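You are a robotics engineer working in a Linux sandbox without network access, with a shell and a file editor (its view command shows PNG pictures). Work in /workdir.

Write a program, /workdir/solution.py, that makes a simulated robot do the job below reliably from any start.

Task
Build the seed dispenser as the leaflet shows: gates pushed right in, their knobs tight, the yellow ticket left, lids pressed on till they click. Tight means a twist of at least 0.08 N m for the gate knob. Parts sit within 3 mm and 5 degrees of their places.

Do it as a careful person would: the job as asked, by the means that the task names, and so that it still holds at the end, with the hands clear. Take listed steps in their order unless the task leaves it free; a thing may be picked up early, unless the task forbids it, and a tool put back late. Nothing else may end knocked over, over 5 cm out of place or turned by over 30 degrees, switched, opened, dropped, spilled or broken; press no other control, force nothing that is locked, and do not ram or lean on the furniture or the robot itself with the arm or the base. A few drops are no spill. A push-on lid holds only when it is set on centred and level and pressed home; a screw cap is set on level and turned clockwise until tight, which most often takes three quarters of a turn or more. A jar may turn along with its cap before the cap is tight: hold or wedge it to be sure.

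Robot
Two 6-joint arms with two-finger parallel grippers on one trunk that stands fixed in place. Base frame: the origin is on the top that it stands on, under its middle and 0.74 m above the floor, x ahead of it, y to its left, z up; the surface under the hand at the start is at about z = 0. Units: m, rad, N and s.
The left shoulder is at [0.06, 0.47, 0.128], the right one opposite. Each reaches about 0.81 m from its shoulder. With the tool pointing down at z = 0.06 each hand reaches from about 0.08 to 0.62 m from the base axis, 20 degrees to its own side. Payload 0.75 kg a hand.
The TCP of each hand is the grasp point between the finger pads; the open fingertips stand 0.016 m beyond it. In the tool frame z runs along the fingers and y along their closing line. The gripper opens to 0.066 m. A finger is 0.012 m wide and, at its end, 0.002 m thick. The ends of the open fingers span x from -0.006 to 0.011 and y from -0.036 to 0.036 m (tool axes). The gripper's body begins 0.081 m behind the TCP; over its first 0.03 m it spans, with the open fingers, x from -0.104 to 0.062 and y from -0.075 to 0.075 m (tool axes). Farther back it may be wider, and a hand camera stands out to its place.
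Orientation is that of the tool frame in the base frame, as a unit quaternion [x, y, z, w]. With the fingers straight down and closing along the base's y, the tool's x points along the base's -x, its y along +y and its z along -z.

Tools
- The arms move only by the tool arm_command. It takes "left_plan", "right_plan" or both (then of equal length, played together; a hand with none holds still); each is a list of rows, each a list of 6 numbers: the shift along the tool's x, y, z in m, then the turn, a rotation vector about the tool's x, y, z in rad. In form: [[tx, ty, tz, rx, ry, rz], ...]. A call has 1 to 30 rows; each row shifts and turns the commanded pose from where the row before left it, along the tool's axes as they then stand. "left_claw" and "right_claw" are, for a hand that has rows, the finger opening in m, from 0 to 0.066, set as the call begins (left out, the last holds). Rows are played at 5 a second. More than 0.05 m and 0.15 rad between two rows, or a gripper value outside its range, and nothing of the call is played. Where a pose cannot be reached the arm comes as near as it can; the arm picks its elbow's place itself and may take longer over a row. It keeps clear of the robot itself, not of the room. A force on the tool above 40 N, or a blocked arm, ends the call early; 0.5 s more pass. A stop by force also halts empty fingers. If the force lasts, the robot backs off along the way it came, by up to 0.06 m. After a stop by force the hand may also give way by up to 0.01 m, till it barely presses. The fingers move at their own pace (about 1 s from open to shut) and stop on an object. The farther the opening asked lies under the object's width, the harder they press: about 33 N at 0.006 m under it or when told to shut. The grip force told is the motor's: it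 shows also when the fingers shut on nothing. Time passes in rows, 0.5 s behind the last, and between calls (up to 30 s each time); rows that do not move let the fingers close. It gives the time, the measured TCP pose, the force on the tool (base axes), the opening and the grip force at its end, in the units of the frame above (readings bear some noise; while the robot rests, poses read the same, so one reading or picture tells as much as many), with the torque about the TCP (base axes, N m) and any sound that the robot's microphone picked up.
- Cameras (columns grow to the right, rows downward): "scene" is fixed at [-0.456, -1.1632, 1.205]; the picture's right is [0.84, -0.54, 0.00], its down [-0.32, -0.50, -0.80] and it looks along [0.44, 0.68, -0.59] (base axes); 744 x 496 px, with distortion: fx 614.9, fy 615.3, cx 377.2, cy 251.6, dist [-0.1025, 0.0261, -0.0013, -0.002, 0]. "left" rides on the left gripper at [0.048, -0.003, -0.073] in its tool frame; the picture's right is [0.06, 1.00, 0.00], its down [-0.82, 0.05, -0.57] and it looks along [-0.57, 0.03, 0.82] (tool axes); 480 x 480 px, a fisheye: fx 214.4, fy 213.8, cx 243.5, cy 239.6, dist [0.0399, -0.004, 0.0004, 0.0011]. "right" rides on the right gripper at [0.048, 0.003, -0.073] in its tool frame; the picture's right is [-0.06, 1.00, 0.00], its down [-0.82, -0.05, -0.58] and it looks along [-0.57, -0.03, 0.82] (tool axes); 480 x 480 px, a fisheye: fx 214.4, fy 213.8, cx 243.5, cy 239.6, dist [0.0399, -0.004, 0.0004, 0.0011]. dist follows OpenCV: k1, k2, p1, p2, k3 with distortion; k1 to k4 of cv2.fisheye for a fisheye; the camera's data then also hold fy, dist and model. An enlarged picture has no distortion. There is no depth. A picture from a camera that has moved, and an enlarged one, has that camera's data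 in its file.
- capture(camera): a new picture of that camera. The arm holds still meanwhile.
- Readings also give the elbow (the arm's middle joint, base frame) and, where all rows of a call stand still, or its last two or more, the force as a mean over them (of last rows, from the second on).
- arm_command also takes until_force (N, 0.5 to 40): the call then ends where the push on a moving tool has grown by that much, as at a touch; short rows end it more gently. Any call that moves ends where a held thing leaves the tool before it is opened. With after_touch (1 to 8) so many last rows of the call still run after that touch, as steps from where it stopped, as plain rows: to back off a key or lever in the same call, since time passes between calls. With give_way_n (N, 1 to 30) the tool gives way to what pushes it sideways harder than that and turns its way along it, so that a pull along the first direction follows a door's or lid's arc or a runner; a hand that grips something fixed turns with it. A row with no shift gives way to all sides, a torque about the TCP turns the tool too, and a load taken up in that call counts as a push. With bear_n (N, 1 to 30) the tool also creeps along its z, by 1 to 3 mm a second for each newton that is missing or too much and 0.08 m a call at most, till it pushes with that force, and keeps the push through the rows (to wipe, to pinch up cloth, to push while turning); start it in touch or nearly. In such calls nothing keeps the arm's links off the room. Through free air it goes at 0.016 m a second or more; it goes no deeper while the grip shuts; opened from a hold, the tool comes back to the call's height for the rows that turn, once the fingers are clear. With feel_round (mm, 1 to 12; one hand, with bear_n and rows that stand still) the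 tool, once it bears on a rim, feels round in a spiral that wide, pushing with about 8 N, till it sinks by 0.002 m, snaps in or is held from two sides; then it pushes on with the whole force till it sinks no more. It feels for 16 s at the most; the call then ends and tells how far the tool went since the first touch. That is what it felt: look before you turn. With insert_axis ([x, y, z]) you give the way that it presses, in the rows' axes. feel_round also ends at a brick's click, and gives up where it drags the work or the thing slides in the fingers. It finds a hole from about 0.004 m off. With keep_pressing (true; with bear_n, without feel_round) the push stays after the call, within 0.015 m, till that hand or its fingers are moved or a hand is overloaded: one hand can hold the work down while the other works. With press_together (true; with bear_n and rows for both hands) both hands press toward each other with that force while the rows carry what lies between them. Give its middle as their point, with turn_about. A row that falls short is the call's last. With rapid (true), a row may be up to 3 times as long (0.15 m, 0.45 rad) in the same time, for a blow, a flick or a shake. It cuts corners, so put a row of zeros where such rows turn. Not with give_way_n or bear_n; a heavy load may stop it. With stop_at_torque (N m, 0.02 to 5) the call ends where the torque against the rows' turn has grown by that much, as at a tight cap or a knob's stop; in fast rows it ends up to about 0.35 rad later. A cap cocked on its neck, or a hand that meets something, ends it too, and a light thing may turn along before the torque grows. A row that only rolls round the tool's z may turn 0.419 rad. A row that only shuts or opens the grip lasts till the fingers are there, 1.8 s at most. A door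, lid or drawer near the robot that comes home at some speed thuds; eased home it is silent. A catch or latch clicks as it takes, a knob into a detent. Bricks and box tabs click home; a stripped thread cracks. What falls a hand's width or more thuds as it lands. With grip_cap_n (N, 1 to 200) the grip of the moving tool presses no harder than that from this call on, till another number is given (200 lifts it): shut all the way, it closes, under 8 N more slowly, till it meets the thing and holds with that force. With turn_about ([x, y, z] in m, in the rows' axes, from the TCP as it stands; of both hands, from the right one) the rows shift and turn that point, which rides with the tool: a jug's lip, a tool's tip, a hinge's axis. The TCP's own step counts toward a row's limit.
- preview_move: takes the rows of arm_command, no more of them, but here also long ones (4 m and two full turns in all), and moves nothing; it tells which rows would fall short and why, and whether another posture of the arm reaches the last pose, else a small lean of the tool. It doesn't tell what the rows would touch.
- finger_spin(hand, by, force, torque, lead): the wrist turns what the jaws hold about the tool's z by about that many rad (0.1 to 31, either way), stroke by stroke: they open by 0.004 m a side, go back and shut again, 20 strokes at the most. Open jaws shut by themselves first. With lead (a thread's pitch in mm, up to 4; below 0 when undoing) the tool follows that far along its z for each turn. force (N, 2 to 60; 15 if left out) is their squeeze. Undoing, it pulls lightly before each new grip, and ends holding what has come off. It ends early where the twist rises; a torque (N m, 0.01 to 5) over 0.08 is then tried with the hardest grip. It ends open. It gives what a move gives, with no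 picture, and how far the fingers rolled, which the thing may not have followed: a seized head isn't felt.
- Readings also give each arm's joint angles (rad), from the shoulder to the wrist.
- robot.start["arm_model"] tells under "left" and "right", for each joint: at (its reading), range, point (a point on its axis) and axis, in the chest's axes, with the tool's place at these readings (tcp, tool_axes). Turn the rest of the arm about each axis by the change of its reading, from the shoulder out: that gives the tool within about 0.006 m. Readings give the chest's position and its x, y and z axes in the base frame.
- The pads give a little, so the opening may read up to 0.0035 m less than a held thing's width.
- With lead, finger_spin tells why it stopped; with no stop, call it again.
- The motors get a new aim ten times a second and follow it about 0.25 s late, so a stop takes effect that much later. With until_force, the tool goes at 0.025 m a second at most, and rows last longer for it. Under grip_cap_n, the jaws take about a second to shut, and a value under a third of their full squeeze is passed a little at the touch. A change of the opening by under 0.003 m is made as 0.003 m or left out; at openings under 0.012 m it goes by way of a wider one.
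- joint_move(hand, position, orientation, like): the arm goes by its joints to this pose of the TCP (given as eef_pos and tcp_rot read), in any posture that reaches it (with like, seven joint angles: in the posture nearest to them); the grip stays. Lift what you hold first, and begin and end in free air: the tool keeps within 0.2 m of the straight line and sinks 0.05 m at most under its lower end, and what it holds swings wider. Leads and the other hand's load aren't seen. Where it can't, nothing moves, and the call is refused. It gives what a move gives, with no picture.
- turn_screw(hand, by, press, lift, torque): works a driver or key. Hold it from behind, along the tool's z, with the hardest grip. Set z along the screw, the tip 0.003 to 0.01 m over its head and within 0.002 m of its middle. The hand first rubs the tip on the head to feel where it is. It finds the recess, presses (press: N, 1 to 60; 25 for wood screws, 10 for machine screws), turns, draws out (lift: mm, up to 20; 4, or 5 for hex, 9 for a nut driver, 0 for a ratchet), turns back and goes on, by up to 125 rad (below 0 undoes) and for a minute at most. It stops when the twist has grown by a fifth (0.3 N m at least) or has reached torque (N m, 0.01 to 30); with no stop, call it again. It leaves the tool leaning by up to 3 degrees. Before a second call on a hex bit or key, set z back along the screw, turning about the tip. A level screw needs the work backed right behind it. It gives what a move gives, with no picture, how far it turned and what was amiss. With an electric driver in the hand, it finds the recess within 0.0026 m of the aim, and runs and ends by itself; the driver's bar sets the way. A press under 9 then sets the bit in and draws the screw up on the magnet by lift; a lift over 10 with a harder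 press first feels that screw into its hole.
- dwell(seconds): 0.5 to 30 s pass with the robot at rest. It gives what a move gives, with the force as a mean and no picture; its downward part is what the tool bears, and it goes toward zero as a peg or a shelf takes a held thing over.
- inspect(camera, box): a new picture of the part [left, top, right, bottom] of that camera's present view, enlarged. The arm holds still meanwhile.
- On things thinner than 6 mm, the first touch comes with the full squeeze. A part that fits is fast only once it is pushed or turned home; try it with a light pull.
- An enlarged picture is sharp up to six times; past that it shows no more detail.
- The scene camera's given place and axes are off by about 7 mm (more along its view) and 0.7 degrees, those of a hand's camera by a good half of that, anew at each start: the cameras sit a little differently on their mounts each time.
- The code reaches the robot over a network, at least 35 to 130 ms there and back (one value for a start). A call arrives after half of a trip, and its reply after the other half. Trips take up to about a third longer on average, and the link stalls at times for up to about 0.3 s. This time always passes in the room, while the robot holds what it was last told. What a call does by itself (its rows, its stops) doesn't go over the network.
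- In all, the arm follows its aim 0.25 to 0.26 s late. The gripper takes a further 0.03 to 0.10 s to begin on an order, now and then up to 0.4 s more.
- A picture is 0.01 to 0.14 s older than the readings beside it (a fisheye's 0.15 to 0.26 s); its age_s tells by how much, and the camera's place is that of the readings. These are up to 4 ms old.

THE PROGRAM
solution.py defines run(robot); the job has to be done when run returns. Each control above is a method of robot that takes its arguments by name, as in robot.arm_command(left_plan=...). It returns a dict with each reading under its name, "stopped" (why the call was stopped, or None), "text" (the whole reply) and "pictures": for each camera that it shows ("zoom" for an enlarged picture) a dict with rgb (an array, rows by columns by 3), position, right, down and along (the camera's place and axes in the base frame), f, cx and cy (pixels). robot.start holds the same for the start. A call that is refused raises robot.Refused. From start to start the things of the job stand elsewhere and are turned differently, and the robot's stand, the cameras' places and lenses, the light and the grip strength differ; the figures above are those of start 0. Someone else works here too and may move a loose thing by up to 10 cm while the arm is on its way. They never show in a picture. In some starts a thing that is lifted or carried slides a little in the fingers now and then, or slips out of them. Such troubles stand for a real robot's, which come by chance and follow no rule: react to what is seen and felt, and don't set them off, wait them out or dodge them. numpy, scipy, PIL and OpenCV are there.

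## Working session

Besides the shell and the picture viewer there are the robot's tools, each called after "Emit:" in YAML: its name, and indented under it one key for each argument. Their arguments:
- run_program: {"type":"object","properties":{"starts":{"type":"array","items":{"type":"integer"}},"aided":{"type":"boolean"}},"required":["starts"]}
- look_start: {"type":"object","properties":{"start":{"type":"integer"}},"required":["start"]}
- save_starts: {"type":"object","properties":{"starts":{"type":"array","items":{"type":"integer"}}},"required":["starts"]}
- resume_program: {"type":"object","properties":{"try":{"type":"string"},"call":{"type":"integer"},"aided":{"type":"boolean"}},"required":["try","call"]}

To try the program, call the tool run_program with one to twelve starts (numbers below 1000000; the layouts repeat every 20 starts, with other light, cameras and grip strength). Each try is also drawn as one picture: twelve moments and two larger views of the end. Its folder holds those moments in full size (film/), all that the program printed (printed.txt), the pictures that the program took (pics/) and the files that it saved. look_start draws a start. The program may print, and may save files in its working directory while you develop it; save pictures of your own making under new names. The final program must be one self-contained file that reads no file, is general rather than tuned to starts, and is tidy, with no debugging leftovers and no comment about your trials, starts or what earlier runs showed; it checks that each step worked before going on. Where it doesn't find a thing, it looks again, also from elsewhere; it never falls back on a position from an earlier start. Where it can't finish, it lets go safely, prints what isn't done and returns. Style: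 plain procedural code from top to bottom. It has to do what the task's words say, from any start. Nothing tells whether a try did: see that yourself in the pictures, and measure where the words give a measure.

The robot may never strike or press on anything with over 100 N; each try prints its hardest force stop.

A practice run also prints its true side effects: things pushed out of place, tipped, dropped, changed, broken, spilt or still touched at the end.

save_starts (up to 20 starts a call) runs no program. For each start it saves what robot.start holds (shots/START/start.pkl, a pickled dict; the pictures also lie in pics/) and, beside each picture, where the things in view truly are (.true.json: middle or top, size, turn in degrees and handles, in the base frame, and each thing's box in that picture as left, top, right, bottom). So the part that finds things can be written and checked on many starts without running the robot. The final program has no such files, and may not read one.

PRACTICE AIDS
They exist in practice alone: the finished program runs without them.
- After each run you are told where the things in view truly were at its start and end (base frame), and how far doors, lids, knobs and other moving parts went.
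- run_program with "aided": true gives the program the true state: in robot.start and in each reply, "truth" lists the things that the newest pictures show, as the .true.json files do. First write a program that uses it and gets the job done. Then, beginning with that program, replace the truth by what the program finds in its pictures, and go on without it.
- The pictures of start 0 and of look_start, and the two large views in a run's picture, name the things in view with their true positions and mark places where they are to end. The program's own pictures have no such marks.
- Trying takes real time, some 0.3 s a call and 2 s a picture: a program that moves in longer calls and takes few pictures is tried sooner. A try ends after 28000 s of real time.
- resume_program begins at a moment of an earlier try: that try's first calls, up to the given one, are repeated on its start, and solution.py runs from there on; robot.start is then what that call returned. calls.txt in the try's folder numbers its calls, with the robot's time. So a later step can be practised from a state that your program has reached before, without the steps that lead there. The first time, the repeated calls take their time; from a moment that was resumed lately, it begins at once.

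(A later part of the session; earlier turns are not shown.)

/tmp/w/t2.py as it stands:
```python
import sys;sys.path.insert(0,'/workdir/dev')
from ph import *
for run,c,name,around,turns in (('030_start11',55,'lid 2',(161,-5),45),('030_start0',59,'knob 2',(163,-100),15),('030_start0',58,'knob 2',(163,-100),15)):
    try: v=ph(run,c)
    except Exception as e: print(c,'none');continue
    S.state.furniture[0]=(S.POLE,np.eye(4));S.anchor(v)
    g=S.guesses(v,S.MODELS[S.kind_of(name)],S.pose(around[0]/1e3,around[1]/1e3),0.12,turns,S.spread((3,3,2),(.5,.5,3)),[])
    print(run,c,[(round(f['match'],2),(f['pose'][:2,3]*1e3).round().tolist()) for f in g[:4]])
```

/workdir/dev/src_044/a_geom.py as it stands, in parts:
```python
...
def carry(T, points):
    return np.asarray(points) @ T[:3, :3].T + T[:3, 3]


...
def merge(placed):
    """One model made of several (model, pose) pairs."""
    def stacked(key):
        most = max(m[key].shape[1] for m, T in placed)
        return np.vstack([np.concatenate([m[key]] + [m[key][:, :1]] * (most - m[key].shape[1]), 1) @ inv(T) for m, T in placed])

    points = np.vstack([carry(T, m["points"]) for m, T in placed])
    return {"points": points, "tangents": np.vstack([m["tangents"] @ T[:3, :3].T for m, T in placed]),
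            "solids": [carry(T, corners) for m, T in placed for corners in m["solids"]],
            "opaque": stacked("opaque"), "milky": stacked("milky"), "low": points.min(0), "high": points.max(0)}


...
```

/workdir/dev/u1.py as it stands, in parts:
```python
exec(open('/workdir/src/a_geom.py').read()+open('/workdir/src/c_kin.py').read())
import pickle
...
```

```bash
cd /workdir && cat src/g_look.py src/d_edge.py
```

```text
# ---------------------------------------------------------------- looking

GOOD_MATCH = 0.35
SLIPPING = spread((4, 0.2, 4), (1, 6, 1))


def convinces(found):
    """Whether enough of a model's edges were found; of a large model a smaller share will do."""
    return found["count"] >= 20 and found["match"] > min(GOOD_MATCH, 0.22 + 3 / np.sqrt(found["count"]))


def fisheye_pixels(hand, rays):
    lens = state.lens[hand]
    K = np.array([[lens["f"], 0, lens["cx"]], [0, lens["fy"], lens["cy"]], [0, 0, 1]])
    return cv2.fisheye.distortPoints(np.array([rays], float), K, np.array(lens["dist"], float))[0]


def photograph(hand, points, margin=0.06):
    """An enlarged picture that shows these points."""
    let_drift()
    X = carry(inv(where(hand + " camera")), points)
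    rays = (X[:, :2] / X[:, 2:].clip(0.02)).clip(-1.9, 1.9)
    middle = (rays.min(0) + rays.max(0)) / 2
    half = np.maximum((rays.max(0) - rays.min(0)) / 2 + margin, 0.12)
    a, b, c, d = fisheye_pixels(hand, middle + half * [(-1, -1), (1, -1), (-1, 1), (1, 1)])
    window = np.clip([max(a[0], c[0]), max(a[1], b[1]), min(b[0], d[0]), min(c[1], d[1])], [0, 0, 20, 20], [460, 460, 480, 480])
    window[2:] = np.maximum(window[2:], window[:2] + 20)
    view = prepare(state.robot.inspect(camera=hand, box=[int(round(v)) for v in window])["pictures"]["zoom"])
    view["hand"] = hand
    return view


def outline_of(names):
    return np.vstack([carry(where(name), corners_of(MODELS[kind_of(name)])) for name in names])


def in_the_way(eye, model, T, bodies):
    """Those of the bodies that may hide some of a model from the eye."""
    target = carry(T, middle_of(model)) - eye
    distance = np.linalg.norm(target)
    kept = []
    for other, U in bodies:
        centre = carry(U, middle_of(other)) - eye
        along = np.clip(centre @ target / distance ** 2, 0, 1)
        if np.linalg.norm(centre - along * target) < radius_of(other) + along * radius_of(model):
            kept.append((other, U))
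    return kept


def bodies_before(view, but):
    return thing_bodies(but) + state.furniture + arm_bodies(view["hand"])[:2] + arm_bodies(other_hand(view["hand"]))


def blockers_for(view, model, T, but):
    return in_the_way(where(view["hand"] + " camera")[:3, 3], model, T, bodies_before(view, but))


def body_of(names):
    """One model of several things, in the frame of the first."""
    if len(names) == 1:
        return MODELS[kind_of(names[0])]
    back = inv(where(names[0]))
    return merge([(MODELS[kind_of(name)], back @ where(name)) for name in names])


def placed(view):
    return dict(view, eye=where(view["hand"] + " camera"))


def fit_in(view, model, T, cov, blockers, start=None):
    """A fit to one picture, with what the picture alone tells. With a start, it looks no farther than that."""
    if start is None:
        found = fit([placed(view)], model, T, cov, blockers)
    else:
        found = polish([placed(view)], model, start, T, np.linalg.cholesky(cov), blockers)
    information = np.linalg.inv(found["cov"]) - np.linalg.inv(cov)
    return dict(found, information=information, slope=np.linalg.solve(cov, untwist(inv(T) @ found["pose"])))


def accept(view, name, found, floor, centre):
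    """Updates the beliefs by a fit, which is trusted to no better than the covariance floor about a point of the model."""
    change = untwist(inv(where(name)) @ found["pose"])
    about = adjoint(pose(*centre))
    soften = np.linalg.inv(np.eye(6) + found["information"] @ (about @ floor @ about.T + np.diag(0.05 * change) ** 2))
    absorb(relative(name, view["hand"] + " camera")[0], soften @ found["information"],
           soften @ (found["information"] @ change + found["slope"]))


def overlaps(model, T, but):
    """Whether a model at T would stand where a known thing stands."""
    standing = [name for name in state.things if name not in but and state.parent[name] is None]
    points = carry(T, (middle_of(model) + some_points(model) * 3) / 4)
    for other, U in state.furniture + [(MODELS[kind_of(name)], where(name)) for name in standing]:
        local = carry(inv(U), points)
        if ((local > other["low"] - [0, 0, 0.1]) & (local < other["high"] + [0, 0, 0.1])).all(1).mean() > 0.1:
            return True
    return False


def shown_share(eye, model, T, bodies):
    """How much of a model's side that faces the eye is left in sight by the bodies."""
    points = carry(T, some_points(model))
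    clear = ~hidden(some_points(model), carry(inv(T), eye), model["opaque"])
    count = clear.sum()
    for other, U in in_the_way(eye, model, T, bodies):
        clear &= ~hidden(carry(inv(U), points), carry(inv(U), eye), other["opaque"])
    return clear.sum() / max(1, count)


def merit_of(found, view, model):
    """A fit's match, which counts for less where little of the model is in the picture."""
    facing = (~hidden(model["points"], carry(inv(found["pose"]), view["eye"][:3, 3]), model["opaque"])).sum()
    return found["match"] * min(1, found["count"] / max(1, 0.6 * facing))


def support_for(view, name, T):
    """How much of a picture speaks for a part's lying near T. Creases that fall together in it count once."""
    model = MODELS[kind_of(name)]
    blockers = blockers_for(view, model, T, [name])
    seen = gather([placed(view)], model, fit_in(view, model, T, spread(1, 1), blockers, T)["pose"], blockers)[0]
    if not len(seen["uv"]):
        return 0.0
    strength, offset, weight = measure([view], [seen], 6)
    spacing = max(3, 0.002 * view["f"] / np.linalg.norm((placed(view)["eye"] - T)[:3, 3]))
    crowd = (np.linalg.norm(seen["uv"][:, None] - seen["uv"], axis=2) < spacing).sum(1)
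    return 2 * ((strength * np.exp(-0.5 * offset ** 2)).max(1) - 0.3 * weight) @ (seen["plain"] / crowd)


def step_for(model):
    return min(0.004, max(0.002, radius_of(model) / 14))


def guesses(view, model, around, reach, turns, cov, but):
    """Fits of a model that is shifted along the table and turned on it from a pose, the best first."""
    likely = sweep(placed(view), model, [around], reach, turns, step_for(model))
    fits = [fit_in(view, model, T, cov, blockers_for(view, model, T, but))
            for T in islice((T for T in likely if not overlaps(model, T, but)), 6)]
    return sorted(fits, key=lambda found: -merit_of(found, placed(view), model))


def sense(view, names, floor=spread(0.2, 0.2)):
    """Fits things, taken as one body, near where they are believed to be. Tells whether they are there."""
    model, T = body_of(names), where(names[0])
    cov = 1.5 * relative(names[0], view["hand"] + " camera")[1] + spread(0.3, 0.2)
    doubt = np.sqrt(np.trace(T[:2, :3] @ cov[:3, :3] @ T[:2, :3].T))
    if doubt > 0.012 and state.parent[names[0]] is None:
        limit = in_own_axes(T, spread((4, 4, 1000), (90, 90, 3)), middle_of(model))
        narrowed = np.linalg.inv(np.linalg.inv(cov) + np.linalg.inv(limit))
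        found = (guesses(view, model, T, min(0.08, 2.5 * doubt), 8, narrowed, names) + [{"count": 0}])[0]
    else:
        found = fit_in(view, model, T, cov, blockers_for(view, model, T, names))
    if convinces(found):
        accept(view, names[0], found, floor, middle_of(model))
    return convinces(found)


def about_pinch(name, cov):
    """A covariance about the pinch point, in the tool's axes, told in the axes of the held part."""
    A = adjoint(inv(PINCH @ state.value[name]))
    return A @ cov @ A.T


def leeway_of(name):
    """How far a part may have shifted unnoticed: a covariance, and poses into which it may have swung."""
    if state.parent[name] not in HANDS:
        return spread((0.1, 0.1, 4), 0.1) if kind_of(name) == "pane" else spread(3.5, 3), []
    pinch = where(state.parent[name]) @ inv(PINCH)
    return about_pinch(name, SLIPPING), [pinch @ pose(pitch=angle) @ inv(pinch) @ where(name) for angle in (-45, -30, -15, 15, 30, 45)]


def sense_together(views, name):
    """Fits a part to the pictures of both hands at once, which leaves less room for a false fit. If it suits
    them clearly better somewhere within its leeway, it has shifted. Tells whether it was seen."""
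    def doubt(view):
        return 1.5 * relative(name, view["hand"] + " camera")[1] + spread(0.3, 0.2)

    def best_near(T, cov):
        T = fit([placed(view) for view in views], model, T, cov, blockers)["pose"]
        fits = [fit_in(view, model, T, spread(0.6, 0.4), blockers, T) for view in views]
        return {"pose": T, "match": sum(f["match"] * f["count"] for f in fits) / max(20, sum(f["count"] for f in fits))}

    model, cov, seen = body_of(with_contents(name)), min(map(doubt, views), key=np.trace), False
    blockers = [body for view in views for body in blockers_for(view, model, where(name), with_contents(name))]
    leeway, swings = leeway_of(name)
    best, shifted = best_near(where(name), cov), best_near(where(name), cov + leeway)
    if max(best["match"], shifted["match"]) < GOOD_MATCH + 0.05:
        shifted = max([shifted] + [best_near(T, cov + leeway) for T in swings], key=lambda found: found["match"])
    if shifted["match"] > max(GOOD_MATCH, 1.1 * best["match"] + 0.02):
        believe(name, state.parent[name], inv(where(state.parent[name])) @ shifted["pose"], cov + leeway / 9)
        best = shifted
    for view in views if best["match"] > 0.8 * GOOD_MATCH else ():
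        found = fit_in(view, model, where(name), doubt(view), blockers, best["pose"])
        if convinces(found):
            accept(view, name, found, spread(0.2, 0.25), middle_of(model))
            seen = True
    return seen


def calibrate_fingers(hand):
    """Finds where the camera truly sits on the hand, by the fingers that it sees."""
    for opening in (0.066, 0.03):
        set_claw(hand, opening)
        model, name = finger_creases(opening_of(hand)), hand + " fingers"
        view = photograph(hand, carry(where(name), model["points"]))
        for attempt in range(2):
            cov = relative(name, hand + " camera")[1] + spread(0.3, 0.2)
            found = fit_in(view, model, where(name), cov, ())
            if found["match"] > GOOD_MATCH:
                accept(view, name, found, spread(0.15, 0.15), (0, 0, 0))
    set_claw(hand, 0.066)


def viewpoints(hand, target, distance, tilt):
    """Reachable tool poses from which the hand's camera looks at a point past the fingers, the handiest first."""
    obstacles, found = obstacles_for(hand), []
    ahead = np.degrees(np.arctan2(*(target - SHOULDER[hand])[1::-1]))
    for lean in (0, 15, 30, 45, 60, 75):
        for aside in (0, -25, 25, -50, 50, -75, 75):
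            T = pointing(*target, ahead + aside, lean) @ pose(-0.045, 0, 0.073 - distance)
            q = joints_to(hand, T)
            if q is not None and q[2] > 0.6 and arm_clearance(hand, q, obstacles) > 0.025:
                found.append((abs(lean - tilt) + 0.3 * abs(aside), T))
    return [T for _, T in sorted(found, key=lambda f: f[0])]


# ---------------------------------------------------------------- fitting models to pictures

def project(view, points):
    return points[..., :2] / points[..., 2:] * view["f"] + [view["cx"], view["cy"]]


def prepare(picture):
    """Adds the picture's tones, stretched in the shadows, and the grain of their slopes."""
    view = dict(picture)
    view["tone"] = cv2.GaussianBlur(np.log(picture["rgb"].astype(np.float32) + 40), (0, 0), 0.7)
    slope = np.linalg.norm(view["tone"][:, 2:] - view["tone"][:, :-2], axis=2) / 2
    view["grain"] = max(0.003, float(np.median(slope)))
    return view


def sight(view, model, T, blockers=(), margin=3):
    """The model's visible crease points at the pose T (camera frame), with their picture normals and
    how far they move along these for a small motion of the model."""
    X = carry(T, model["points"])
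    X[:, 2] = X[:, 2].clip(0.005)
    uv = project(view, X)
    size = view["rgb"].shape[1::-1]
    index = np.flatnonzero((X[:, 2] > 0.01) & (uv > margin).all(1) & (uv < np.subtract(size, margin + 1)).all(1))
    index = index[~hidden(model["points"][index], inv(T)[:3, 3], model["opaque"])]
    for other, U in blockers:
        back = inv(U)
        index = index[~hidden(carry(back, X[index]), back[:3, 3], other["opaque"])]
    X, uv = X[index], uv[index]
    way = model["tangents"][index] @ T[:3, :3].T
    flat = way[:, :2] - X[:, :2] / X[:, 2:] * way[:, 2:]
    length = np.linalg.norm(flat, axis=1) + 1e-9
    normal = np.c_[-flat[:, 1], flat[:, 0]] / length[:, None]
    pull = np.c_[normal, -(normal * X[:, :2]).sum(1) / X[:, 2]] * (view["f"] / X[:, 2:]) @ T[:3, :3]
    veiled = hidden(model["points"][index], inv(T)[:3, 3], model["milky"])
    return {"index": index, "uv": uv, "normal": normal, "weight": length.clip(0, 1), "plain": 1 - 0.65 * veiled,
            "J": np.c_[pull, np.cross(model["points"][index], pull)]}


def edges_along(view, uv, normal, reach):
    """For each point, the strength (0 to 1) and exact offset of the picture's edges along its normal."""
    steps = np.arange(-reach - 2, reach + 3, dtype=np.float32)
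    side = np.c_[normal[:, 1], -normal[:, 0]]
    slopes = []
    for aside in (-3, -1.5, 0, 1.5, 3):
        at = (uv + aside * side)[:, None, :] + steps[None, :, None] * normal[:, None, :]
        line = cv2.remap(view["tone"], at.astype(np.float32), None, cv2.INTER_LINEAR, borderMode=cv2.BORDER_REPLICATE)
        slopes.append((line[:, 2:] - line[:, :-2]) / 2)
    slope = np.linalg.norm(sum(slopes), axis=2) / 5
    uneven = np.linalg.norm(slopes[0] + slopes[1] - slopes[3] - slopes[4], axis=2) / 4
    before, here, after = slope[:, :-2], slope[:, 1:-1], slope[:, 2:]
    clean = (here - uneven[:, 1:-1] - 0.5 * view["grain"]).clip(0)
    strength = np.where((here > before) & (here >= after), clean ** 2 / (clean ** 2 + (3 * view["grain"]) ** 2), 0)
    strength *= 0.6 + 0.4 * here / (here + 0.1)
    if "unexplained" in view:
        at = uv[:, None, :] + steps[None, 2:-2, None] * normal[:, None, :]
        strength *= cv2.remap(view["unexplained"], at.astype(np.float32), None, cv2.INTER_LINEAR)
    offset = steps[2:-2] + (0.5 * (after - before) / np.maximum(2 * here - before - after, 1e-6)).clip(-0.5, 0.5)
    return strength, offset


def gather(views, model, T, blockers):
    """sight() for several views, whose entry 'eye' is the camera's pose in the frame of T."""
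    return [sight(v, model, inv(v["eye"]) @ T, [(m, inv(v["eye"]) @ U) for m, U in blockers]) for v in views]


def measure(views, seen, reach):
    found = [edges_along(v, s["uv"], s["normal"], reach) for v, s in zip(views, seen) if len(s["uv"])]
    weight = np.concatenate([s["weight"] for s in seen])
    return np.vstack([f[0] for f in found]) * weight[:, None], np.vstack([f[1] for f in found]), weight


def attraction(strength, offset, width):
    """For each place along a point's normal: how well the best edge nearby suits, and where it is."""
    span = int(2.5 * width) + 1
    size = strength.shape[1]
    padded = np.pad(strength, ((0, 0), (span, span)))
    where = np.pad(offset, ((0, 0), (span, span)))
    best, power, target = np.zeros_like(strength), np.zeros_like(strength), np.zeros_like(offset)
    for k in range(2 * span + 1):
        value = padded[:, k:k + size] * np.float32(np.exp(-0.5 * ((k - span) / width) ** 2))
        better = value > best
        best = np.where(better, value, best)
        power = np.where(better, padded[:, k:k + size], power)
        target = np.where(better, where[:, k:k + size], target)
    return power, target


def settle(A, strength, offset, z, widths, keep, centre=0):
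    """Moves many guesses z (whitened pose changes) to their nearest fits; the best come first."""
    rows = np.arange(len(A))
    reach = strength.shape[1] // 2
    outer = (A[:, :, None] * A[:, None, :]).reshape(len(A), -1)
    share = min(1.0, 60 / len(A))
    for width, count in zip(widths, keep):
        power, target = attraction(strength, offset, width)
        for step in range(5):
            s = z @ A.T
            cell = np.rint(s + reach).astype(int).clip(0, 2 * reach)
            aim = target[rows, cell]
            w = power[rows, cell] * np.exp(-0.5 * ((aim - s) / width) ** 2) * share
            score = w.sum(1) - 0.25 * ((z + centre) ** 2).sum(1)
            if step in (0, 4):
                order = np.argsort(-score)[:count]
                z, w, aim, score = z[order], w[order], aim[order], score[order]
            if step < 4:
                w = w / width ** 2
                H = (w @ outer).reshape(len(z), A.shape[1], -1) + np.eye(A.shape[1])
                z = np.linalg.solve(H, ((w * aim) @ A - centre)[:, :, None])[:, :, 0]
    return z, score, H[0]


def polish(views, model, T, prior, root, blockers):
    """The nearest fit to T, its covariance, and how much of the model it finds in the pictures."""
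    for widths in ((2.0, 1.2), (1.0, 0.7)):
        seen = gather(views, model, T, blockers)
        J = np.vstack([s["J"] for s in seen])
        if len(J) < 12:
            return {"pose": T, "cov": root @ root.T, "match": 0.0, "score": 0.0, "count": len(J)}
        strength, offset, weight = measure(views, seen, 6)
        centre = np.linalg.solve(root, untwist(inv(prior) @ T))
        z, score, H = settle(J @ root, strength, offset, np.zeros((1, 6)), widths, (1, 1), centre)
        T = T @ twist(root @ z[0])
    near = (strength * np.exp(-0.5 * (offset - (J @ root @ z[0])[:, None]) ** 2)).max(1)
    plain = np.concatenate([s["plain"] for s in seen])
    match = near @ plain / (weight @ plain)
    return {"pose": T, "cov": root @ np.linalg.inv(H) @ root.T, "match": match, "count": len(J),
            "score": 60 * match - 0.25 * ((centre + z[0]) ** 2).sum()}


def fit(views, model, prior, cov, blockers=()):
    """The model's pose that suits the pictures best, near a prior pose with the covariance cov (model axes)."""
    root = np.linalg.cholesky(cov + 1e-12 * np.eye(6))
    seen = gather(views, model, prior, blockers)
    total = sum(len(s["uv"]) for s in seen)
    if total < 12:
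        return {"pose": prior, "cov": cov, "match": 0.0, "score": 0.0, "count": total}
    dice = np.random.default_rng(0)
    for s in seen:
        chosen = dice.random(len(s["uv"])) < 400 / total
        s.update({key: value[chosen] for key, value in s.items()})
    A = np.vstack([s["J"] for s in seen]) @ root
    blur = np.percentile(np.linalg.norm(A, axis=1), 80)
    strength, offset, _ = measure(views, seen, int(np.clip(3 * blur, 6, 90)))
    width = float(np.clip(blur / 5, 1.5, 5))
    z = dice.normal(size=(5000 if blur > 4 else 300, 6)) * 1.2
    z[0] = 0
    z = settle(A.astype(np.float32), strength, offset, z.astype(np.float32), (width, 0.6 * width + 0.4, 1.2), (300, 100, 60))[0]
    starts = []
    for guess in z:
        if len(starts) < 3 and all(np.sqrt(np.mean((A @ (guess - other)) ** 2)) > 1.5 for other in starts):
            starts.append(guess)
    fits = [polish(views, model, prior @ twist(root @ guess), prior, root, blockers) for guess in starts]
    return max(fits, key=lambda f: f["score"])


def edge_maps(view, cell):
    """For eight directions, how near each place of the picture lies to an edge that runs that way.
    The maps are coarser than the picture by the factor cell."""
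    shrink = max(1.0, cell / 2.5)
    tone = view["tone"]
    if shrink > 1:
        tone = cv2.resize(tone, None, fx=1 / shrink, fy=1 / shrink, interpolation=cv2.INTER_AREA)
    gx, gy = cv2.Sobel(tone, cv2.CV_32F, 1, 0, scale=0.125), cv2.Sobel(tone, cv2.CV_32F, 0, 1, scale=0.125)
    xx, yy, xy = [cv2.GaussianBlur(p.sum(2), (0, 0), 0.8) for p in (gx * gx, gy * gy, gx * gy)]
    power = np.hypot(xx - yy, 2 * xy)
    angle = 0.5 * np.arctan2(2 * xy, xx - yy)
    strength = power / (power + max(0.025, 4 * view["grain"]) ** 2)
    if "unexplained" in view:
        strength *= cv2.resize(view["unexplained"], strength.shape[::-1], interpolation=cv2.INTER_AREA)
    radius = cell / shrink
    disc = cv2.getStructuringElement(cv2.MORPH_ELLIPSE, (2 * int(0.5 * radius + 0.5) + 1,) * 2)
    maps = []
    for k in range(8):
        near = cv2.dilate(strength * np.cos(angle - k * np.pi / 8) ** 16, disc)
        near = cv2.GaussianBlur(near, (0, 0), 0.6 * radius) - 0.6 * cv2.GaussianBlur(near, (0, 0), 4 * radius)
        maps.append(np.pad(near[1:-1, 1:-1], 1))
    return np.array(maps), shrink


def sweep(view, model, arounds, reach, turn, step):
    """Yields likely poses of a model, the best first, that is shifted by up to reach (along x and y) and
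    turned by up to turn degrees from one of the poses arounds, staying on its level."""
    back = inv(view["eye"])
    depth = max(0.05, carry(back, carry(arounds[0], middle_of(model)) * [1, 1, 0.5])[2])
    maps, shrink = edge_maps(view, step * view["f"] / depth)
    rows, columns = maps.shape[1:]
    grid = np.stack(np.meshgrid(*[np.arange(-r, r + step / 2, step) for r in np.ones(2) * reach]), -1)
    shifts = (grid.reshape(-1, 2) @ back[:3, :2].T).astype(np.float32)
    sparse = dict(model, **{key: model[key][::1 + len(model["points"]) // 500] for key in ("points", "tangents")})
    wide = dict(view, f=1.0, cx=50.0, cy=50.0, rgb=np.empty((100, 100, 0)))
    turned, found = [], []
    for around in arounds:
        middle = carry(around, middle_of(model))
        radius = np.percentile(np.linalg.norm((carry(around, model["points"]) - middle)[:, :2], axis=1), 80)
        count = int(np.ceil(turn * DEG * radius / (1.3 * step)))
        turned += [pose(*middle, yaw) @ pose(*-middle) @ around for yaw in np.linspace(-turn, turn, 2 * count + 1)]
    for T in turned:
        seen = sight(wide, sparse, back @ T)
        usable = np.flatnonzero(seen["weight"] * seen["plain"] > 0.4)
        if len(usable) < 8:
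            continue
        chosen = usable[np.linspace(0, len(usable) - 1, min(len(usable), 130)).astype(int)]
        layer = np.rint(np.arctan2(seen["normal"][chosen, 1], seen["normal"][chosen, 0]) * 8 / np.pi).astype(int) % 8
        X = carry(back @ T, sparse["points"][seen["index"][chosen]]).astype(np.float32)
        scale = np.float32(view["f"] / shrink) / (X[:, 2:] + shifts[:, 2]).clip(0.01)
        u = ((X[:, :1] + shifts[:, 0]) * scale + np.float32((view["cx"] + 0.5) / shrink)).clip(0, columns - 1)
        v = ((X[:, 1:2] + shifts[:, 1]) * scale + np.float32((view["cy"] + 0.5) / shrink)).clip(0, rows - 1)
        cells = (layer[:, None].astype(np.int32) * rows + v.astype(np.int32)) * columns + u.astype(np.int32)
        score = maps.ravel()[cells].mean(0).reshape(grid.shape[:2])
        for i, j in np.argwhere((score == cv2.dilate(score, np.ones((5, 5)))) & (score > 0.4 * score.max())):
            found.append((score[i, j], grid[i, j], T))
    best = []
    for score, shift, T in sorted(found, key=lambda f: -f[0])[:600]:
        T = pose(*shift) @ T
        if all(apart(model, T, other) > 3 * step for other in best):
            best.append(T)
            yield T
```

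```bash
cd /workdir && cat dev/z_dev.py dev/drop2.py dev/main.py dev/ph.py; cat /tmp/t2.py; ls runs | tail -30
```

```text
# ================================================================ dev instrumentation
import time, pickle, os, traceback
from PIL import Image
np.set_printoptions(precision=2,suppress=True,linewidth=200)
DEV=SimpleNamespace(calls=0,shots=[],t0=time.time(),cpu0=time.process_time(),moves=[],n=0,verbose=False)
U6=np.array([1e3,1e3,1e3,1/DEG,1/DEG,1/DEG])
class Counted:
    def __init__(s,r): s.r=r; s.start=r.start; s.Refused=r.Refused
    def __getattr__(s,k):
        f=getattr(s.r,k)
        def g(**a):
            DEV.calls+=1; r=f(**a)
            if k!='inspect':
                extra=[l for l in r['text'].split('\n') if not l.startswith(('clock','left_','right_','chest','left joints','right joints','truth'))]
                if extra: log('   >',k,' | '.join(extra)[:400])
            return r
        return g
import builtins
def log(*a):
    with open('log.txt','a') as f: builtins.print('[%d %.0fs]'%(DEV.calls,state.reply['clock'] if hasattr(state,'reply') else 0),*a,file=f)
def print(*a): log('PRINT',*a);builtins.print('[%d]'%DEV.calls,*a,flush=True)
def show(T): return np.r_[T[:3,3]*1e3,Rotation.from_matrix(T[:3,:3]).as_euler('ZYX',degrees=True)[::-1]]
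def draw(view,model,T,label,prior=None):
    im=(255*(view['rgb']/255.)**.75).astype(np.uint8)[::-1,::-1].copy()
    C=where(view['hand']+' camera') if 'eye0' not in view else view['eye0']
    for P,col in ((prior,(0,255,255)),(T,(255,0,0))):
        if P is None: continue
        s=sight(view,model,inv(C)@P)
        for x,y in np.round(479-s['uv']).astype(int)[::1 if P is T else 4]: im[y,x]=col
    cv2.putText(im,label,(3,14),0,.45,(255,0,255),1)
    DEV.n+=1;os.makedirs('ov',exist_ok=True);Image.fromarray(im).save('ov/%04d_%d.jpg'%(DEV.n,DEV.calls),quality=92)
_accept=accept
def accept(view,name,found,floor,centre):
    d=untwist(inv(where(name))@found['pose']);sd=np.sqrt(np.diag(relative(name,view['hand']+' camera')[1]))
    log('  accept #%d'%DEV.n,view['hand'][0],name,'m=%.2f n=%d'%(found['match'],found['count']),'d',(d*U6).round(1),'sd',(sd*U6).round(1))
    _accept(view,name,found,floor,centre)
_sense=sense
def sense(view,names,*a,**k):
    DEV.last=None;m=_sense(view,names,*a,**k)
    if not m: log('  NO MATCH #%d'%DEV.n,view['hand'][0],names[:2],DEV.last)
    return m
_fit_in=fit_in
def fit_in(view,model,T,cov,blockers,start=None):
    f=_fit_in(view,model,T,cov,blockers,start)
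    DEV.last=(round(f['match'],2),f['count'])
    if not getattr(DEV,'quiet',0) and start is not T: draw(view,model,f['pose'],'%d %s m=%.2f n=%d'%(DEV.n+1,view['hand'],f['match'],f['count']),T)
    return f
_guesses=guesses
def guesses(view,model,*a):
    DEV.quiet=1;r=_guesses(view,model,*a);DEV.quiet=0
    log('  guesses',['%.2f@%d,%d,%d'%(f['match'],*show(f['pose'])[[0,1,5]]) for f in r])
    if r: draw(view,model,r[0]['pose'],'%d sweep %.2f'%(DEV.n+1,r[0]['match']))
    return r
_send=send
def send(hand,path,*a,**k):
    q0=state.q[hand];_send(hand,path,*a,**k)
    if DEV.verbose and hand=='left' and DEV.verbose[0] in state.parent:
        s=DEV.verbose
        if state.parent[s[0]]==hand and not getattr(DEV,'screw',0): o=offset_from(*s);log('    mv go %.1f aside %s turn %s F %s M %s e %s op %.1f'%(o[0]*1e3,(o[1]*1e3).round(1),(o[2]/DEG).round(1),state.reply[hand+'_force'],state.reply[hand+'_moment'],((state.aim[hand]-state.q[hand])/DEG).round(1),opening_of(hand)*1e3))
    DEV.moves.append((DEV.calls,hand,q0,state.q[hand],state.aim[hand],state.reply[hand+'_force'],state.reply[hand+'_moment']))
def report():
    for n in state.slot:
        if n=='probe': continue
        v=state.value[n];sd=np.sqrt(np.diag(state.cov)[state.slot[n]])
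        if v.ndim==1: print('  ',n.ljust(14),v/DEG,sd/DEG)
        else: print('  ',n.ljust(14),str(state.parent[n]).ljust(9),show(v).round(1),(sd*U6).round(1))
def checkpoint(tag):
    os.makedirs('ck',exist_ok=True)
    pickle.dump({k:v for k,v in vars(state).items() if k!='robot'},open('ck/%d.pkl'%DEV.calls,'wb'))
    log('CHECKPOINT',tag,'call',DEV.calls,'real %.0f cpu %.0f'%(time.time()-DEV.t0,time.process_time()-DEV.cpu0))
def restore(robot,path):
    vars(state).update(pickle.load(open(path,'rb')));state.robot=robot
    for k,v in dict(way={h:np.zeros(6) for h in HANDS},droop={h:np.zeros(6) for h in HANDS},furniture=[(POLE,np.eye(4))],astray=set(),unsure=set(),clicked=False,grip={},doubts=[],keep_out=[],tickets={1:'ticket 1',-1:'ticket 2'}).items(): vars(state).setdefault(k,v)
    state.furniture=[(POLE,np.eye(4))]+[(ARM_FOOT,pose(*SHOULDER[h][:2])) for h in HANDS]+[(LEAFLET_STAND,U) for m,U in state.furniture[1:] if m['high'][0]>.25]
    if not state.mounted: state.mounted={('foot',0):'foot'}
    for (k,s),n in state.mounted.items():
        if k in('bracket','spout'): state.value[n]=seat_for(k,s).pose
    for h in HANDS:
        for n in held_in(h): loosen(n,spread(1.5,1.5))
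    DEV.calls=int(os.path.basename(path)[:-4]);note(robot.start)
def finish():
    pickle.dump(DEV.moves,open('moves.pkl','wb'));print('END mounted',len(state.mounted)-1,'real %.0f cpu %.0f'%(time.time()-DEV.t0,time.process_time()-DEV.cpu0))
def wrap(fname,before=None,after=None):
    f=globals()[fname]
    def g(*a,**k):
        if before: before(*a,**k)
        r=f(*a,**k)
        if after: after(r,*a,**k)
        return r
    globals()[fname]=g
def gdesc(g):
    T=g.tool@inv(PINCH);return 'grip %s yaw %d tilt %d'%((T[:3,3]*1e3).round(),round(np.degrees(np.arctan2(T[1,1],T[0,1]))-90+180)%360-180,round(np.degrees(np.arccos(-T[2,2]))))
def osum(name,seat):
    o=offset_from(name,seat);return 'go %.1f aside %s turn %s'%(o[0]*1e3,(o[1]*1e3).round(1),(o[2]/DEG).round(1))
wrap('grasp',lambda h,n,g,t:log('GRASP',h,n,gdesc(g),show(where(n)).round()),lambda r,h,n,g,t:log('  opening %.1f'%(opening_of(h)*1e3),'grip',state.reply[h+'_gripper_force']))
wrap('check_held',None,lambda r,h,n:log('  in hand',show(PINCH@state.value[n]@state.grip[h].tool@inv(PINCH)).round(1)))
wrap('make_room',lambda n,g:log('MAKE ROOM',n))
wrap("take_by_edge",lambda n:log("BY EDGE",n),lambda r,n:log("BY EDGE",r))
wrap('put_down',lambda h,n,T:log('PUT',h,n,show(T).round()))
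def _inst(h,n,s): DEV.verbose=(n,s);checkpoint('holding '+n)
wrap('install',_inst)
wrap('look_at_joint',None,lambda r,n,s:log('  LOOK',n,r,osum(n,s)))
wrap('has_entered',None,lambda r,n,s,*a:log('ENTER',n,r,osum(n,s)) if is_near(n,s) else 0)
wrap('mount',lambda s:log('STEP',s.kind,s.side),lambda r,s:checkpoint('done %s %d'%(s.kind,s.side)))
wrap('survey',None,lambda r:(log('TICKETS',state.tickets),checkpoint('survey')))
wrap('sits_right',None,lambda r,n,s,*a:log('  SITS',n,r,a,'proud %.1f'%(1e3*((carry(inv(short_of(s,0))@where(n),corners_of(MODELS[kind_of(n)]))-corners_of(MODELS[kind_of(n)]))@s.out).max()),osum(n,s)))
def _scr(*a): DEV.screw=1
def _scr2(*a): DEV.screw=0
wrap('screw_on',_scr,_scr2)
wrap('roll',None,lambda r,h,a,s,**k:log('    roll %.2f'%a,r,osum(*DEV.verbose),'Mz',state.reply[h+'_moment'][2]) if a>0 else 0)
def _ph(v,*a,**k):
    DEV.view=v
    os.makedirs('ph',exist_ok=True)
    pickle.dump(({k:v for k,v in vars(state).items() if k not in('robot','reply')},{k:x for k,x in state.reply.items() if k!='pictures'},{k:x for k,x in v.items() if k not in('tone',)}),open('ph/%d.pkl'%DEV.calls,'wb'))
wrap('photograph',None,_ph)
def _bel(n,p,v,c):
    if n in state.things and state.parent.get(n)==p and p is not None and getattr(DEV,'tog',0): log('  SHIFTED',n,(untwist(inv(state.value[n])@v)*U6).round(1))
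wrap('believe',_bel)
def _t1(*a): DEV.tog=1
def _t0(*a): DEV.tog=0
wrap('sense_together',_t1,_t0)
wrap('recover',lambda *a:(log('RECOVER',{h:(held_in(h),opening_of(h)) for h in HANDS},state.astray),checkpoint('trouble')))
wrap('search',None,lambda r,n,a,*k:log('SEARCH',n,show(a)[[0,1,5]].round(),'left',r))
def _sf(r,v,n,a,reach,lean):
    m=body_of(with_contents(n))
    log('STRAY #%d'%(DEV.n+1),n,show(a)[[0,1,5]].round(),reach,['%.2f/%.2f %s %s'%(f['match'],f['merit'],(carry(f['pose'],middle_of(m))*1e3).round(),show(f['pose'])[3:].round()) for f in r[:3]])
    if r: draw(dict(v,eye0=v['eye']),m,r[0]['pose'],'%d stray %.2f'%(DEV.n+1,r[0]['merit']))
wrap('examine',None,lambda r,*a:log('EXAMINE',r))
wrap('stray_fits',None,_sf)
wrap('support_for',None,lambda r,v,n,T:log('  support',n,'%.0f'%r))
wrap('push_gate',lambda s:(log('PUSH GATE',s.side),setattr(DEV,'verbose',False)))
wrap('find_again',lambda n:log('FIND AGAIN',n,show(where(n)).round()),lambda r,n:(log('FOUND',n,show(where(n)).round()),checkpoint('found '+n)))
wrap('plan_moves',None,lambda r,n,*a:log('  PLAN',n,'%.1f'%r.cost,*((r.hand,gdesc(r.grip) if hasattr(r.grip,'tilt') else 'held',r.last) if r.cost<np.inf else ()),'cpu %.0f'%(time.process_time()-DEV.cpu0)))
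_run,_start_beliefs,_survey=run,start_beliefs,survey
def steps(robot,ck,last=99):
    robot=Counted(robot)
    globals()['LEAFLET']=LEAFLET[:last] if isinstance(last,int) else last
    if ck:
        globals()['start_beliefs']=lambda r:restore(r,ck)
        globals()['survey']=lambda:recover() if getattr(DEV,'rec',0) else None
    try: _run(robot)
    except Exception as e: log(traceback.format_exc());print('ENDED BY',repr(e))
    finish()

DEV.dropped=set();DEV.armed=None;DEV.rng=None
def rng():
    if DEV.rng is None: DEV.rng=np.random.default_rng(int(abs(where('foot')[0,3])*1e6))
    return DEV.rng
def _arm(r,hand,name,*a):
    DEV.armed=None
    if name not in DEV.dropped and rng().random()<DROP.get(kind_of(name),0): DEV.armed=(hand,name)
wrap('take',None,_arm)
_send1=send
def send(hand,path,step=0.025,rest=0,claw=None):
    if DEV.armed and DEV.armed[0]==hand and step==0.035:
        name=DEV.armed[1];DEV.armed=None
        k=int(rng().integers(3,8))
        if len(path)>k+1 and state.parent[name]==hand:
            DEV.dropped.add(name)
            _send1(hand,path[:k],step);_send1(hand,path[k:k+2],step,2,min(.066,opening_of(hand)+.01))
            log('DROPPED',name,'from',show(where(name)).round(),'opening',opening_of(hand))
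            glide(hand,backed(where(hand),.03));set_claw(hand,0.0)
            raise Trouble('forced drop of '+name)
    return _send1(hand,path,step,rest,claw)
NAMES={'foot':'dispenser foot','bracket':'bin bracket','pan':'spill pan','grid':'spill grid','panel':'side panel','spout':'spout housing','gate':'slide gate','hopper':'seed hopper','pane':'hopper pane','ticket':'ticket'}
def truth_of(n):
    t=state.robot.capture(camera='scene').get('truth',[]);c=carry(where(n),middle_of(MODELS[kind_of(n)]))
    return c,sorted([x for x in t if 'centre' in x and x['name'].endswith(NAMES.get(kind_of(n),'?'))],key=lambda x:np.linalg.norm(np.array(x['centre'])-c))
def _truth(r,n):
    c,t=truth_of(n)
    log('TRUTH',n,(c*1e3).round(),'tilt %d'%np.degrees(np.arccos(where(n)[2,2].clip(-1,1))),'yaw %d'%(yaw_of(where(n))-90),[{k:v for k,v in x.items() if k in('centre','yaw','tilt')} for x in t[:1]])
wrap('find_again',None,_truth)
DROP=dict(pan=.35,grid=.5,bracket=.5,spout=.55,gate=.3,hopper=.55)
def run(robot): steps(robot,None,[s for s in LEAFLET[:13] if s[0]!='knob'])
import sys,pickle,glob
sys.path.insert(0,'/workdir');sys.path.insert(0,'/workdir/dev')
import numpy as np
import solution as S
def ph(run,call):
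    if isinstance(run,int): run='%03d_*'%run
    st,rep,v=pickle.load(open(glob.glob('/workdir/runs/%s/ph/%d.pkl'%(run,call))[0],'rb'))
    vars(S.state).update(st);S.state.reply=rep;S.refresh()
    return S.prepare(v)
def ob(run,call,name):
    v=ph(run,call);return [v,S.inv(S.where(v['hand']+' camera'))@S.where(name)]
import sys,glob,re;sys.path.insert(0,'/workdir/dev')
from ph import *
import solution as S, cv2
from solution import state, MODELS, where, pose
S.log=lambda *a:print(*a); S.draw=lambda *a,**k:None
for run,c,name,at in (('043_start7',107,'panel 1',(412,304,-3)),('043_start7',127,'panel 1',(427,285,-91))):
    v=S.search_view(ph(run,c),name)
    S.stray_fits(v,name,pose(at[0]/1e3,at[1]/1e3,0,at[2]),0.04,True)
for log in sorted(glob.glob('/workdir/runs/043_start*/log.txt')):
    run=log.split('/')[3]
    if run in('043_start7',): continue
    L=open(log).read().split('\n')
    for i,l in enumerate(L):
        if 'EXAMINE True' in l:
            m=re.match(r'\[(\d+) .*STRAY #\d+ (panel \d) \[ *(\S+) +(\S+) +(\S+) *\]',[x for x in L[:i] if 'STRAY' in x][-1])
            print(run,[x for x in L[:i] if 'STRAY' in x][-1][:150])
            v=S.search_view(ph(run,int(m[1])),m[2])
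            S.stray_fits(v,m[2],pose(float(m[3])/1e3,float(m[4])/1e3,0,float(m[5])),0.04,True)
            break
043_start3
043_start4
043_start5
043_start6
043_start7
043_start8
044_start100
044_start101
044_start102
044_start103
044_start92
044_start93
044_start94
044_start95
044_start96
044_start97
044_start98
044_start99
045_start11
045_start12
045_start13
045_start14
045_start15
045_start16
045_start17
045_start18
045_start19
045_start20
045_start21
045_start23
```

```bash
cd /workdir && python - <<'E'
import re
p='src/a_geom.py';s=open(p).read()
s=s.replace('''            "solids": [carry(T, corners) for m, T in placed for corners in m["solids"]],
            "opaque"''','''            "solids": [carry(T, corners) for m, T in placed for corners in m["solids"]], "planes": stacked("planes"),
            "opaque"''')
open(p,'w').write(s)
E
cat src/e_belief.py; grep -n "STRAY\|FIND AGAIN\|EXAMINE\|PRINT\|DROPPED\|FOUND\|TRUTH" runs/045_start13/log.txt | cut -c1-260 | tail -40
```

```text
# ---------------------------------------------------------------- what is known about where things are
#
# One Kalman filter holds the arms' errors, the cameras' places and every part's pose in the frame of what
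# carries it (the table, a hand or another part). Each entry has six uncertain numbers.

state = SimpleNamespace()
DRIFT = spread(0.8, 0.25)


class Trouble(Exception):
    """A step did not go as it should. After the message come the names of things that have gone astray."""


def believe(name, parent, value, cov):
    """Starts a new estimate, independent of all others."""
    if name not in state.slot:
        state.slot[name] = slice(len(state.cov), len(state.cov) + 6)
        state.cov = np.pad(state.cov, (0, 6))
    slot = state.slot[name]
    state.cov[slot, :] = state.cov[:, slot] = 0
    state.cov[slot, slot] = cov
    state.value[name], state.parent[name] = value, parent


def loosen(name, cov):
    state.cov[state.slot[name], state.slot[name]] += cov


def start_beliefs(robot):
    state.robot, state.reply = robot, robot.start
    state.slot, state.value, state.parent, state.cov = {}, {}, {}, np.zeros((0, 0))
    state.q, state.aim, state.looked_from, state.way, state.droop, state.grip = {}, {}, {}, {}, {}, {}
    state.unsure, state.astray, state.doubts, state.clicked = set(HANDS), set(), [], False
    state.parked = {hand: False for hand in HANDS}
    state.things, state.mounted = [], {("foot", 0): "foot"}
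    state.furniture = [(POLE, np.eye(4))] + [(ARM_FOOT, pose(*SHOULDER[hand][:2])) for hand in HANDS]
    state.lens = {hand: {key: robot.start["pictures"][hand][key] for key in ("f", "fy", "cx", "cy", "dist")} for hand in HANDS}
    for hand in HANDS:
        state.q[hand] = state.aim[hand] = state.looked_from[hand] = read_joints(robot.start, hand)
        state.way[hand] = state.droop[hand] = np.zeros(6)
        mount = inv(tool_at(hand, state.q[hand])) @ camera_pose(robot.start["pictures"][hand])
        believe(hand + " offsets", None, np.zeros(6), np.eye(6) * (1.5 * DEG) ** 2)
        believe(hand + " sag", None, np.zeros(6), np.diag(np.array([0.01, 0.25, 0.35, 1, 1, 0.01]) * DEG) ** 2)
        believe(hand + " base", None, pose(*SHOULDER[hand]), spread(2, 0.3))
        believe(hand + " drift", None, np.eye(4), DRIFT)
        believe(hand + " camera", hand, mount, spread(3.5, 0.6))
        believe(hand + " fingers", hand, np.eye(4), spread((2, 0.3, 1), (0.3, 1, 0.3)))
    refresh()


def true_tool(hand, q):
    """Where the tool truly is when the joints read q."""
    T = tool_at(hand, q + state.value[hand + " offsets"] + state.value[hand + " sag"] * weight_on_joints(hand, q))
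    T[:3, 3] -= SHOULDER[hand]
    return state.value[hand + " base"] @ T @ state.value[hand + " drift"]


def where(name):
    """A thing's believed pose in the base frame."""
    if name is None:
        return np.eye(4)
    if name in HANDS:
        return state.tool[name]
    return where(state.parent[name]) @ state.value[name]


def refresh():
    state.tool = {hand: true_tool(hand, state.q[hand]) for hand in HANDS}


def dependence(name):
    """How a thing's pose (as a motion in the base frame) depends on the filter's numbers."""
    if name is None:
        return np.zeros((6, len(state.cov)))
    if name not in HANDS:
        J = dependence(state.parent[name])
        J[:, state.slot[name]] = adjoint(where(name))
        return J
    J = dependence(None)
    _, places, axes = arm_frames(name, state.q[name])
    J[:, state.slot[name + " offsets"]] = np.vstack([np.cross(places, axes).T, axes.T])
    J[:, state.slot[name + " sag"]] = J[:, state.slot[name + " offsets"]] * weight_on_joints(name, state.q[name])
    J[:, state.slot[name + " base"]] = adjoint(state.value[name + " base"])
    J[:, state.slot[name + " drift"]] = adjoint(where(name))
    return J


def relative(name, other):
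    """How a thing's pose against another's depends on the filter's numbers, and its covariance (own axes)."""
    H = adjoint(inv(where(name))) @ (dependence(name) - dependence(other))
    return H, H @ state.cov @ H.T


def let_drift():
    """What is left of an arm's error after calibration changes as the arm moves."""
    for hand in HANDS:
        moved = np.linalg.norm((state.q[hand] - state.looked_from[hand]) * [1, 1, 1, 0.6, 0.6, 0.4])
        if moved < 1e-3:
            continue
        kept = 0.99 * np.exp(-0.5 * (moved / 0.35) ** 2)
        name = hand + " drift"
        state.value[name] = twist(kept * untwist(state.value[name]))
        state.cov[state.slot[name], :] *= kept
        state.cov[:, state.slot[name]] *= kept
        loosen(name, (1 - kept ** 2) * DRIFT)
        state.looked_from[hand] = state.q[hand]
    refresh()


def absorb(H, information, pull):
    """Takes in a measurement of H times the filter's numbers, given as its information matrix and vector."""
    PH = state.cov @ H.T
    gain = PH @ np.linalg.inv(np.eye(6) + information @ H @ PH)
    change = gain @ pull
    state.cov -= gain @ information @ PH.T
    state.cov = (state.cov + state.cov.T) / 2
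    for name, slot in state.slot.items():
        value = state.value[name]
        state.value[name] = value + change[slot] if value.ndim == 1 else value @ twist(change[slot])
    refresh()


def carried_by(name, carrier):
    while name is not None and name != carrier:
        name = state.parent.get(name)
    return name == carrier


def with_contents(name):
    return [other for other in state.things if other == name] + \
           [other for other in state.things if other != name and carried_by(other, name)]


def held_in(hand):
    return [name for name in state.things if state.parent[name] == hand]


def opening_of(hand):
    return state.reply[hand + "_opening"]


def hand_bodies(T, opening):
    return [(FINGERS[s], T @ pose(0, s * opening / 2)) for s in SIDES] + [(PALM, T)]


def link_bodies(hand, q):
    _, places, axes = arm_frames(hand, q)
    bodies = []
    for start, end in ((places[1], places[2]), (places[2], places[3])):
        along = (end - start) / np.linalg.norm(end - start)
        T = pose(*start)
        T[:3, :3] = np.c_[np.cross(axes[1], along), axes[1], along]
        bodies.append((ARM_LINK, T))
    return bodies


def arm_bodies(hand):
    return hand_bodies(where(hand), opening_of(hand)) + link_bodies(hand, state.q[hand])


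def thing_bodies(but=()):
    return [(MODELS[kind_of(name)], where(name)) for name in state.things if name not in but]


def other_hand(hand):
    return HANDS[1 - HANDS.index(hand)]


906:[626 894s] STRAY #433 gate 2 [194.  50.   1.] 0.12 ['0.43/0.29 [309. 152.  13.] [-0.  0. 10.]', '0.36/0.21 [307. 151.  18.] [ 0.  1. 10.]', '0.19/0.00 [289. 149.  14.] [-1.  0. 10.]']
913:[628 900s] STRAY #440 gate 2 [194. 310.   1.] 0.12 ['0.62/0.41 [121. 409.  16.] [ 6. -0. 45.]', '0.54/0.27 [123. 407.  34.] [ 6. -2. 44.]', '0.16/-0.06 [147. 380.  13.] [-0.  2. 45.]']
914:[632 933s] PRINT Trouble: the left arm has no free way.
917:[637 939s] FIND AGAIN gate 2 [120. 410.   2.   6.  -0.  45.]
924:[639 942s] STRAY #447 gate 2 [121. 409.  45.] 0.12 ['0.33/0.02 [ 44. 386.  13.] [ 0. -2. -0.]', '0.13/-0.05 [  6. 411.  12.] [-2.  0. 16.]', '0.19/-0.07 [147. 455.  14.] [ 1. -2. 89.]']
931:[641 952s] STRAY #454 gate 2 [121. 409.  45.] 0.12 ['0.47/0.23 [223. 534.  15.] [  5.   7. 118.]', '0.44/0.20 [227. 531.  14.] [  4.  -6. 135.]', '0.45/0.17 [207. 527.  32.] [  7.   9. 118.]']
932:[643 961s] STRAY #455 gate 2 [223. 534.  45.] 0.04 ['0.24/0.01 [186. 492.  45.] [ -1. -44. -89.]', '0.21/-0.02 [186. 492.  44.] [ 1. 44. 91.]', '0.20/-0.02 [186. 493.  29.] [ -3. -17. -90.]']
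933:[643 961s] EXAMINE False
940:[645 968s] STRAY #462 gate 2 [121. 279.  45.] 0.12 ['0.69/0.26 [ 59. 387.  15.] [ 4.  1. -0.]', '0.68/0.19 [ 66. 384.  40.] [ 4.  1. -0.]', '0.45/0.17 [114. 402.  35.] [ 2. -2. 44.]']
941:[647 973s] STRAY #463 gate 2 [ 59. 387.  45.] 0.04 ['0.72/0.33 [ 65. 387.  18.] [  4.   5. 180.]', '0.75/0.30 [ 62. 387.  21.] [-4.  7. -1.]', '0.68/0.23 [ 71. 388.  29.] [  4. -17. 179.]']
942:[650 998s] PRINT Trouble: the left arm has no free way.
945:[654 1009s] FIND AGAIN gate 2 [ 59. 388.   2.   4.   1.  -0.]
952:[656 1011s] STRAY #470 gate 2 [ 59. 387.  -0.] 0.12 ['0.37/0.35 [-65. 369.  17.] [ -4.  -7. -88.]', '0.35/0.31 [-65. 385.  17.] [ -4.   2. -91.]', '0.37/0.27 [-65. 301.  17.] [ 4.  1. 90.]']
953:[658 1017s] STRAY #471 gate 2 [-65. 369.  -0.] 0.04 ['0.38/0.34 [-67. 374.  13.] [ -4.   2. -91.]', '0.36/0.32 [-67. 366.  14.] [ 4.  1. 90.]', '0.34/0.31 [-65. 351.  31.] [ 4. 22. 92.]']
954:[662 1049s] PRINT Trouble: the left arm has no free way.
957:[667 1055s] FIND AGAIN gate 2 [-66. 367.   4.  -4.  -7. -88.]
961:[669 1058s] STRAY #475 gate 2 [-65. 369. -88.] 0.12 ['0.43/0.31 [-66. 373.  15.] [ -2.   6. -91.]', '0.39/0.28 [-66. 388.  14.] [ -2.   0. -90.]', '0.36/0.23 [-67. 372.  13.] [ -1.  -5. -90.]']
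962:[671 1061s] STRAY #476 gate 2 [-66. 373. -88.] 0.04 ['0.37/0.33 [-67. 374.  14.] [ -3.   0. -91.]', '0.35/0.28 [-66. 364.  27.] [  1. -10.  89.]', '0.31/0.27 [-67. 343.  14.] [ -3.  -1. -90.]']
963:[675 1093s] PRINT Trouble: the left arm has no free way.
966:[680 1099s] FIND AGAIN gate 2 [-67. 374.   1.  -2.   6. -91.]
969:[682 1102s] STRAY #479 gate 2 [-66. 373. -91.] 0.12 ['0.40/0.28 [-67. 372.  14.] [ -3.   6. -91.]', '0.37/0.27 [-67. 387.  13.] [ -2.   1. -91.]', '0.30/0.22 [-67. 352.  13.] [ -2.  -1. -90.]']
970:[684 1105s] STRAY #480 gate 2 [-67. 372. -91.] 0.04 ['0.37/0.32 [-67. 375.  13.] [ -3.  -3. -90.]', '0.32/0.27 [-65. 372.  32.] [ -4.  21. -92.]', '0.30/0.27 [-67. 342.  13.] [ -3.  -0. -90.]']
971:[688 1138s] PRINT Trouble: the left arm has no free way.
974:[693 1144s] FIND AGAIN gate 2 [-67. 374.   1.  -3.   6. -91.]
977:[695 1146s] STRAY #483 gate 2 [-67. 372. -91.] 0.12 ['0.40/0.28 [-66. 373.  15.] [ -2.   6. -91.]', '0.36/0.25 [-67. 387.  12.] [ -1.  -1. -90.]', '0.30/0.22 [-67. 340.  13.] [ -2.   0. -91.]']
978:[697 1150s] STRAY #484 gate 2 [-66. 373. -91.] 0.04 ['0.37/0.33 [-66. 373.  15.] [ -3.   1. -91.]', '0.32/0.28 [-64. 370.  34.] [ -4.  21. -92.]', '0.30/0.27 [-67. 341.  14.] [ -3.  -1. -90.]']
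979:[701 1182s] PRINT Trouble: the left arm has no free way.
982:[706 1188s] FIND AGAIN gate 2 [-67. 374.   2.  -2.   6. -91.]
985:[708 1191s] STRAY #487 gate 2 [-66. 373. -91.] 0.12 ['0.40/0.26 [-66. 372.  15.] [ -3.   7. -91.]', '0.37/0.25 [-67. 387.  12.] [ -2.  -1. -90.]', '0.30/0.22 [-67. 344.  13.] [ -2.   0. -90.]']
986:[710 1194s] STRAY #488 gate 2 [-66. 372. -91.] 0.04 ['0.37/0.33 [-66. 373.  15.] [ -4.  -1. -90.]', '0.31/0.27 [-67. 347.  13.] [ -3.   0. -91.]', '0.32/0.27 [-65. 370.  31.] [ -4.  23. -93.]']
987:[714 1225s] PRINT Trouble: the left arm has no free way.
990:[719 1231s] FIND AGAIN gate 2 [-67. 374.   1.  -3.   7. -91.]
993:[721 1234s] STRAY #491 gate 2 [-66. 372. -91.] 0.12 ['0.40/0.27 [-66. 373.  15.] [ -3.   7. -91.]', '0.37/0.25 [-66. 387.  11.] [ -3.  -1. -90.]', '0.31/0.23 [-67. 344.  14.] [ -2.  -0. -90.]']
994:[723 1237s] STRAY #492 gate 2 [-66. 373. -91.] 0.04 ['0.38/0.33 [-66. 374.  13.] [ -4.  -2. -90.]', '0.31/0.27 [-67. 346.  13.] [ -4.   0. -91.]', '0.32/0.27 [-65. 376.  32.] [ -5.  20. -92.]']
995:[727 1268s] PRINT Trouble: the left arm has no free way.
996:[728 1274s] PRINT Not done: the left gate.
997:[728 1274s] PRINT Not done: the right hopper.
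998:[728 1274s] PRINT Not done: the left hopper.
999:[728 1274s] PRINT 8 of 11 parts are mounted.
1000:[728 1274s] PRINT END mounted 8 real 2372 cpu 399
```

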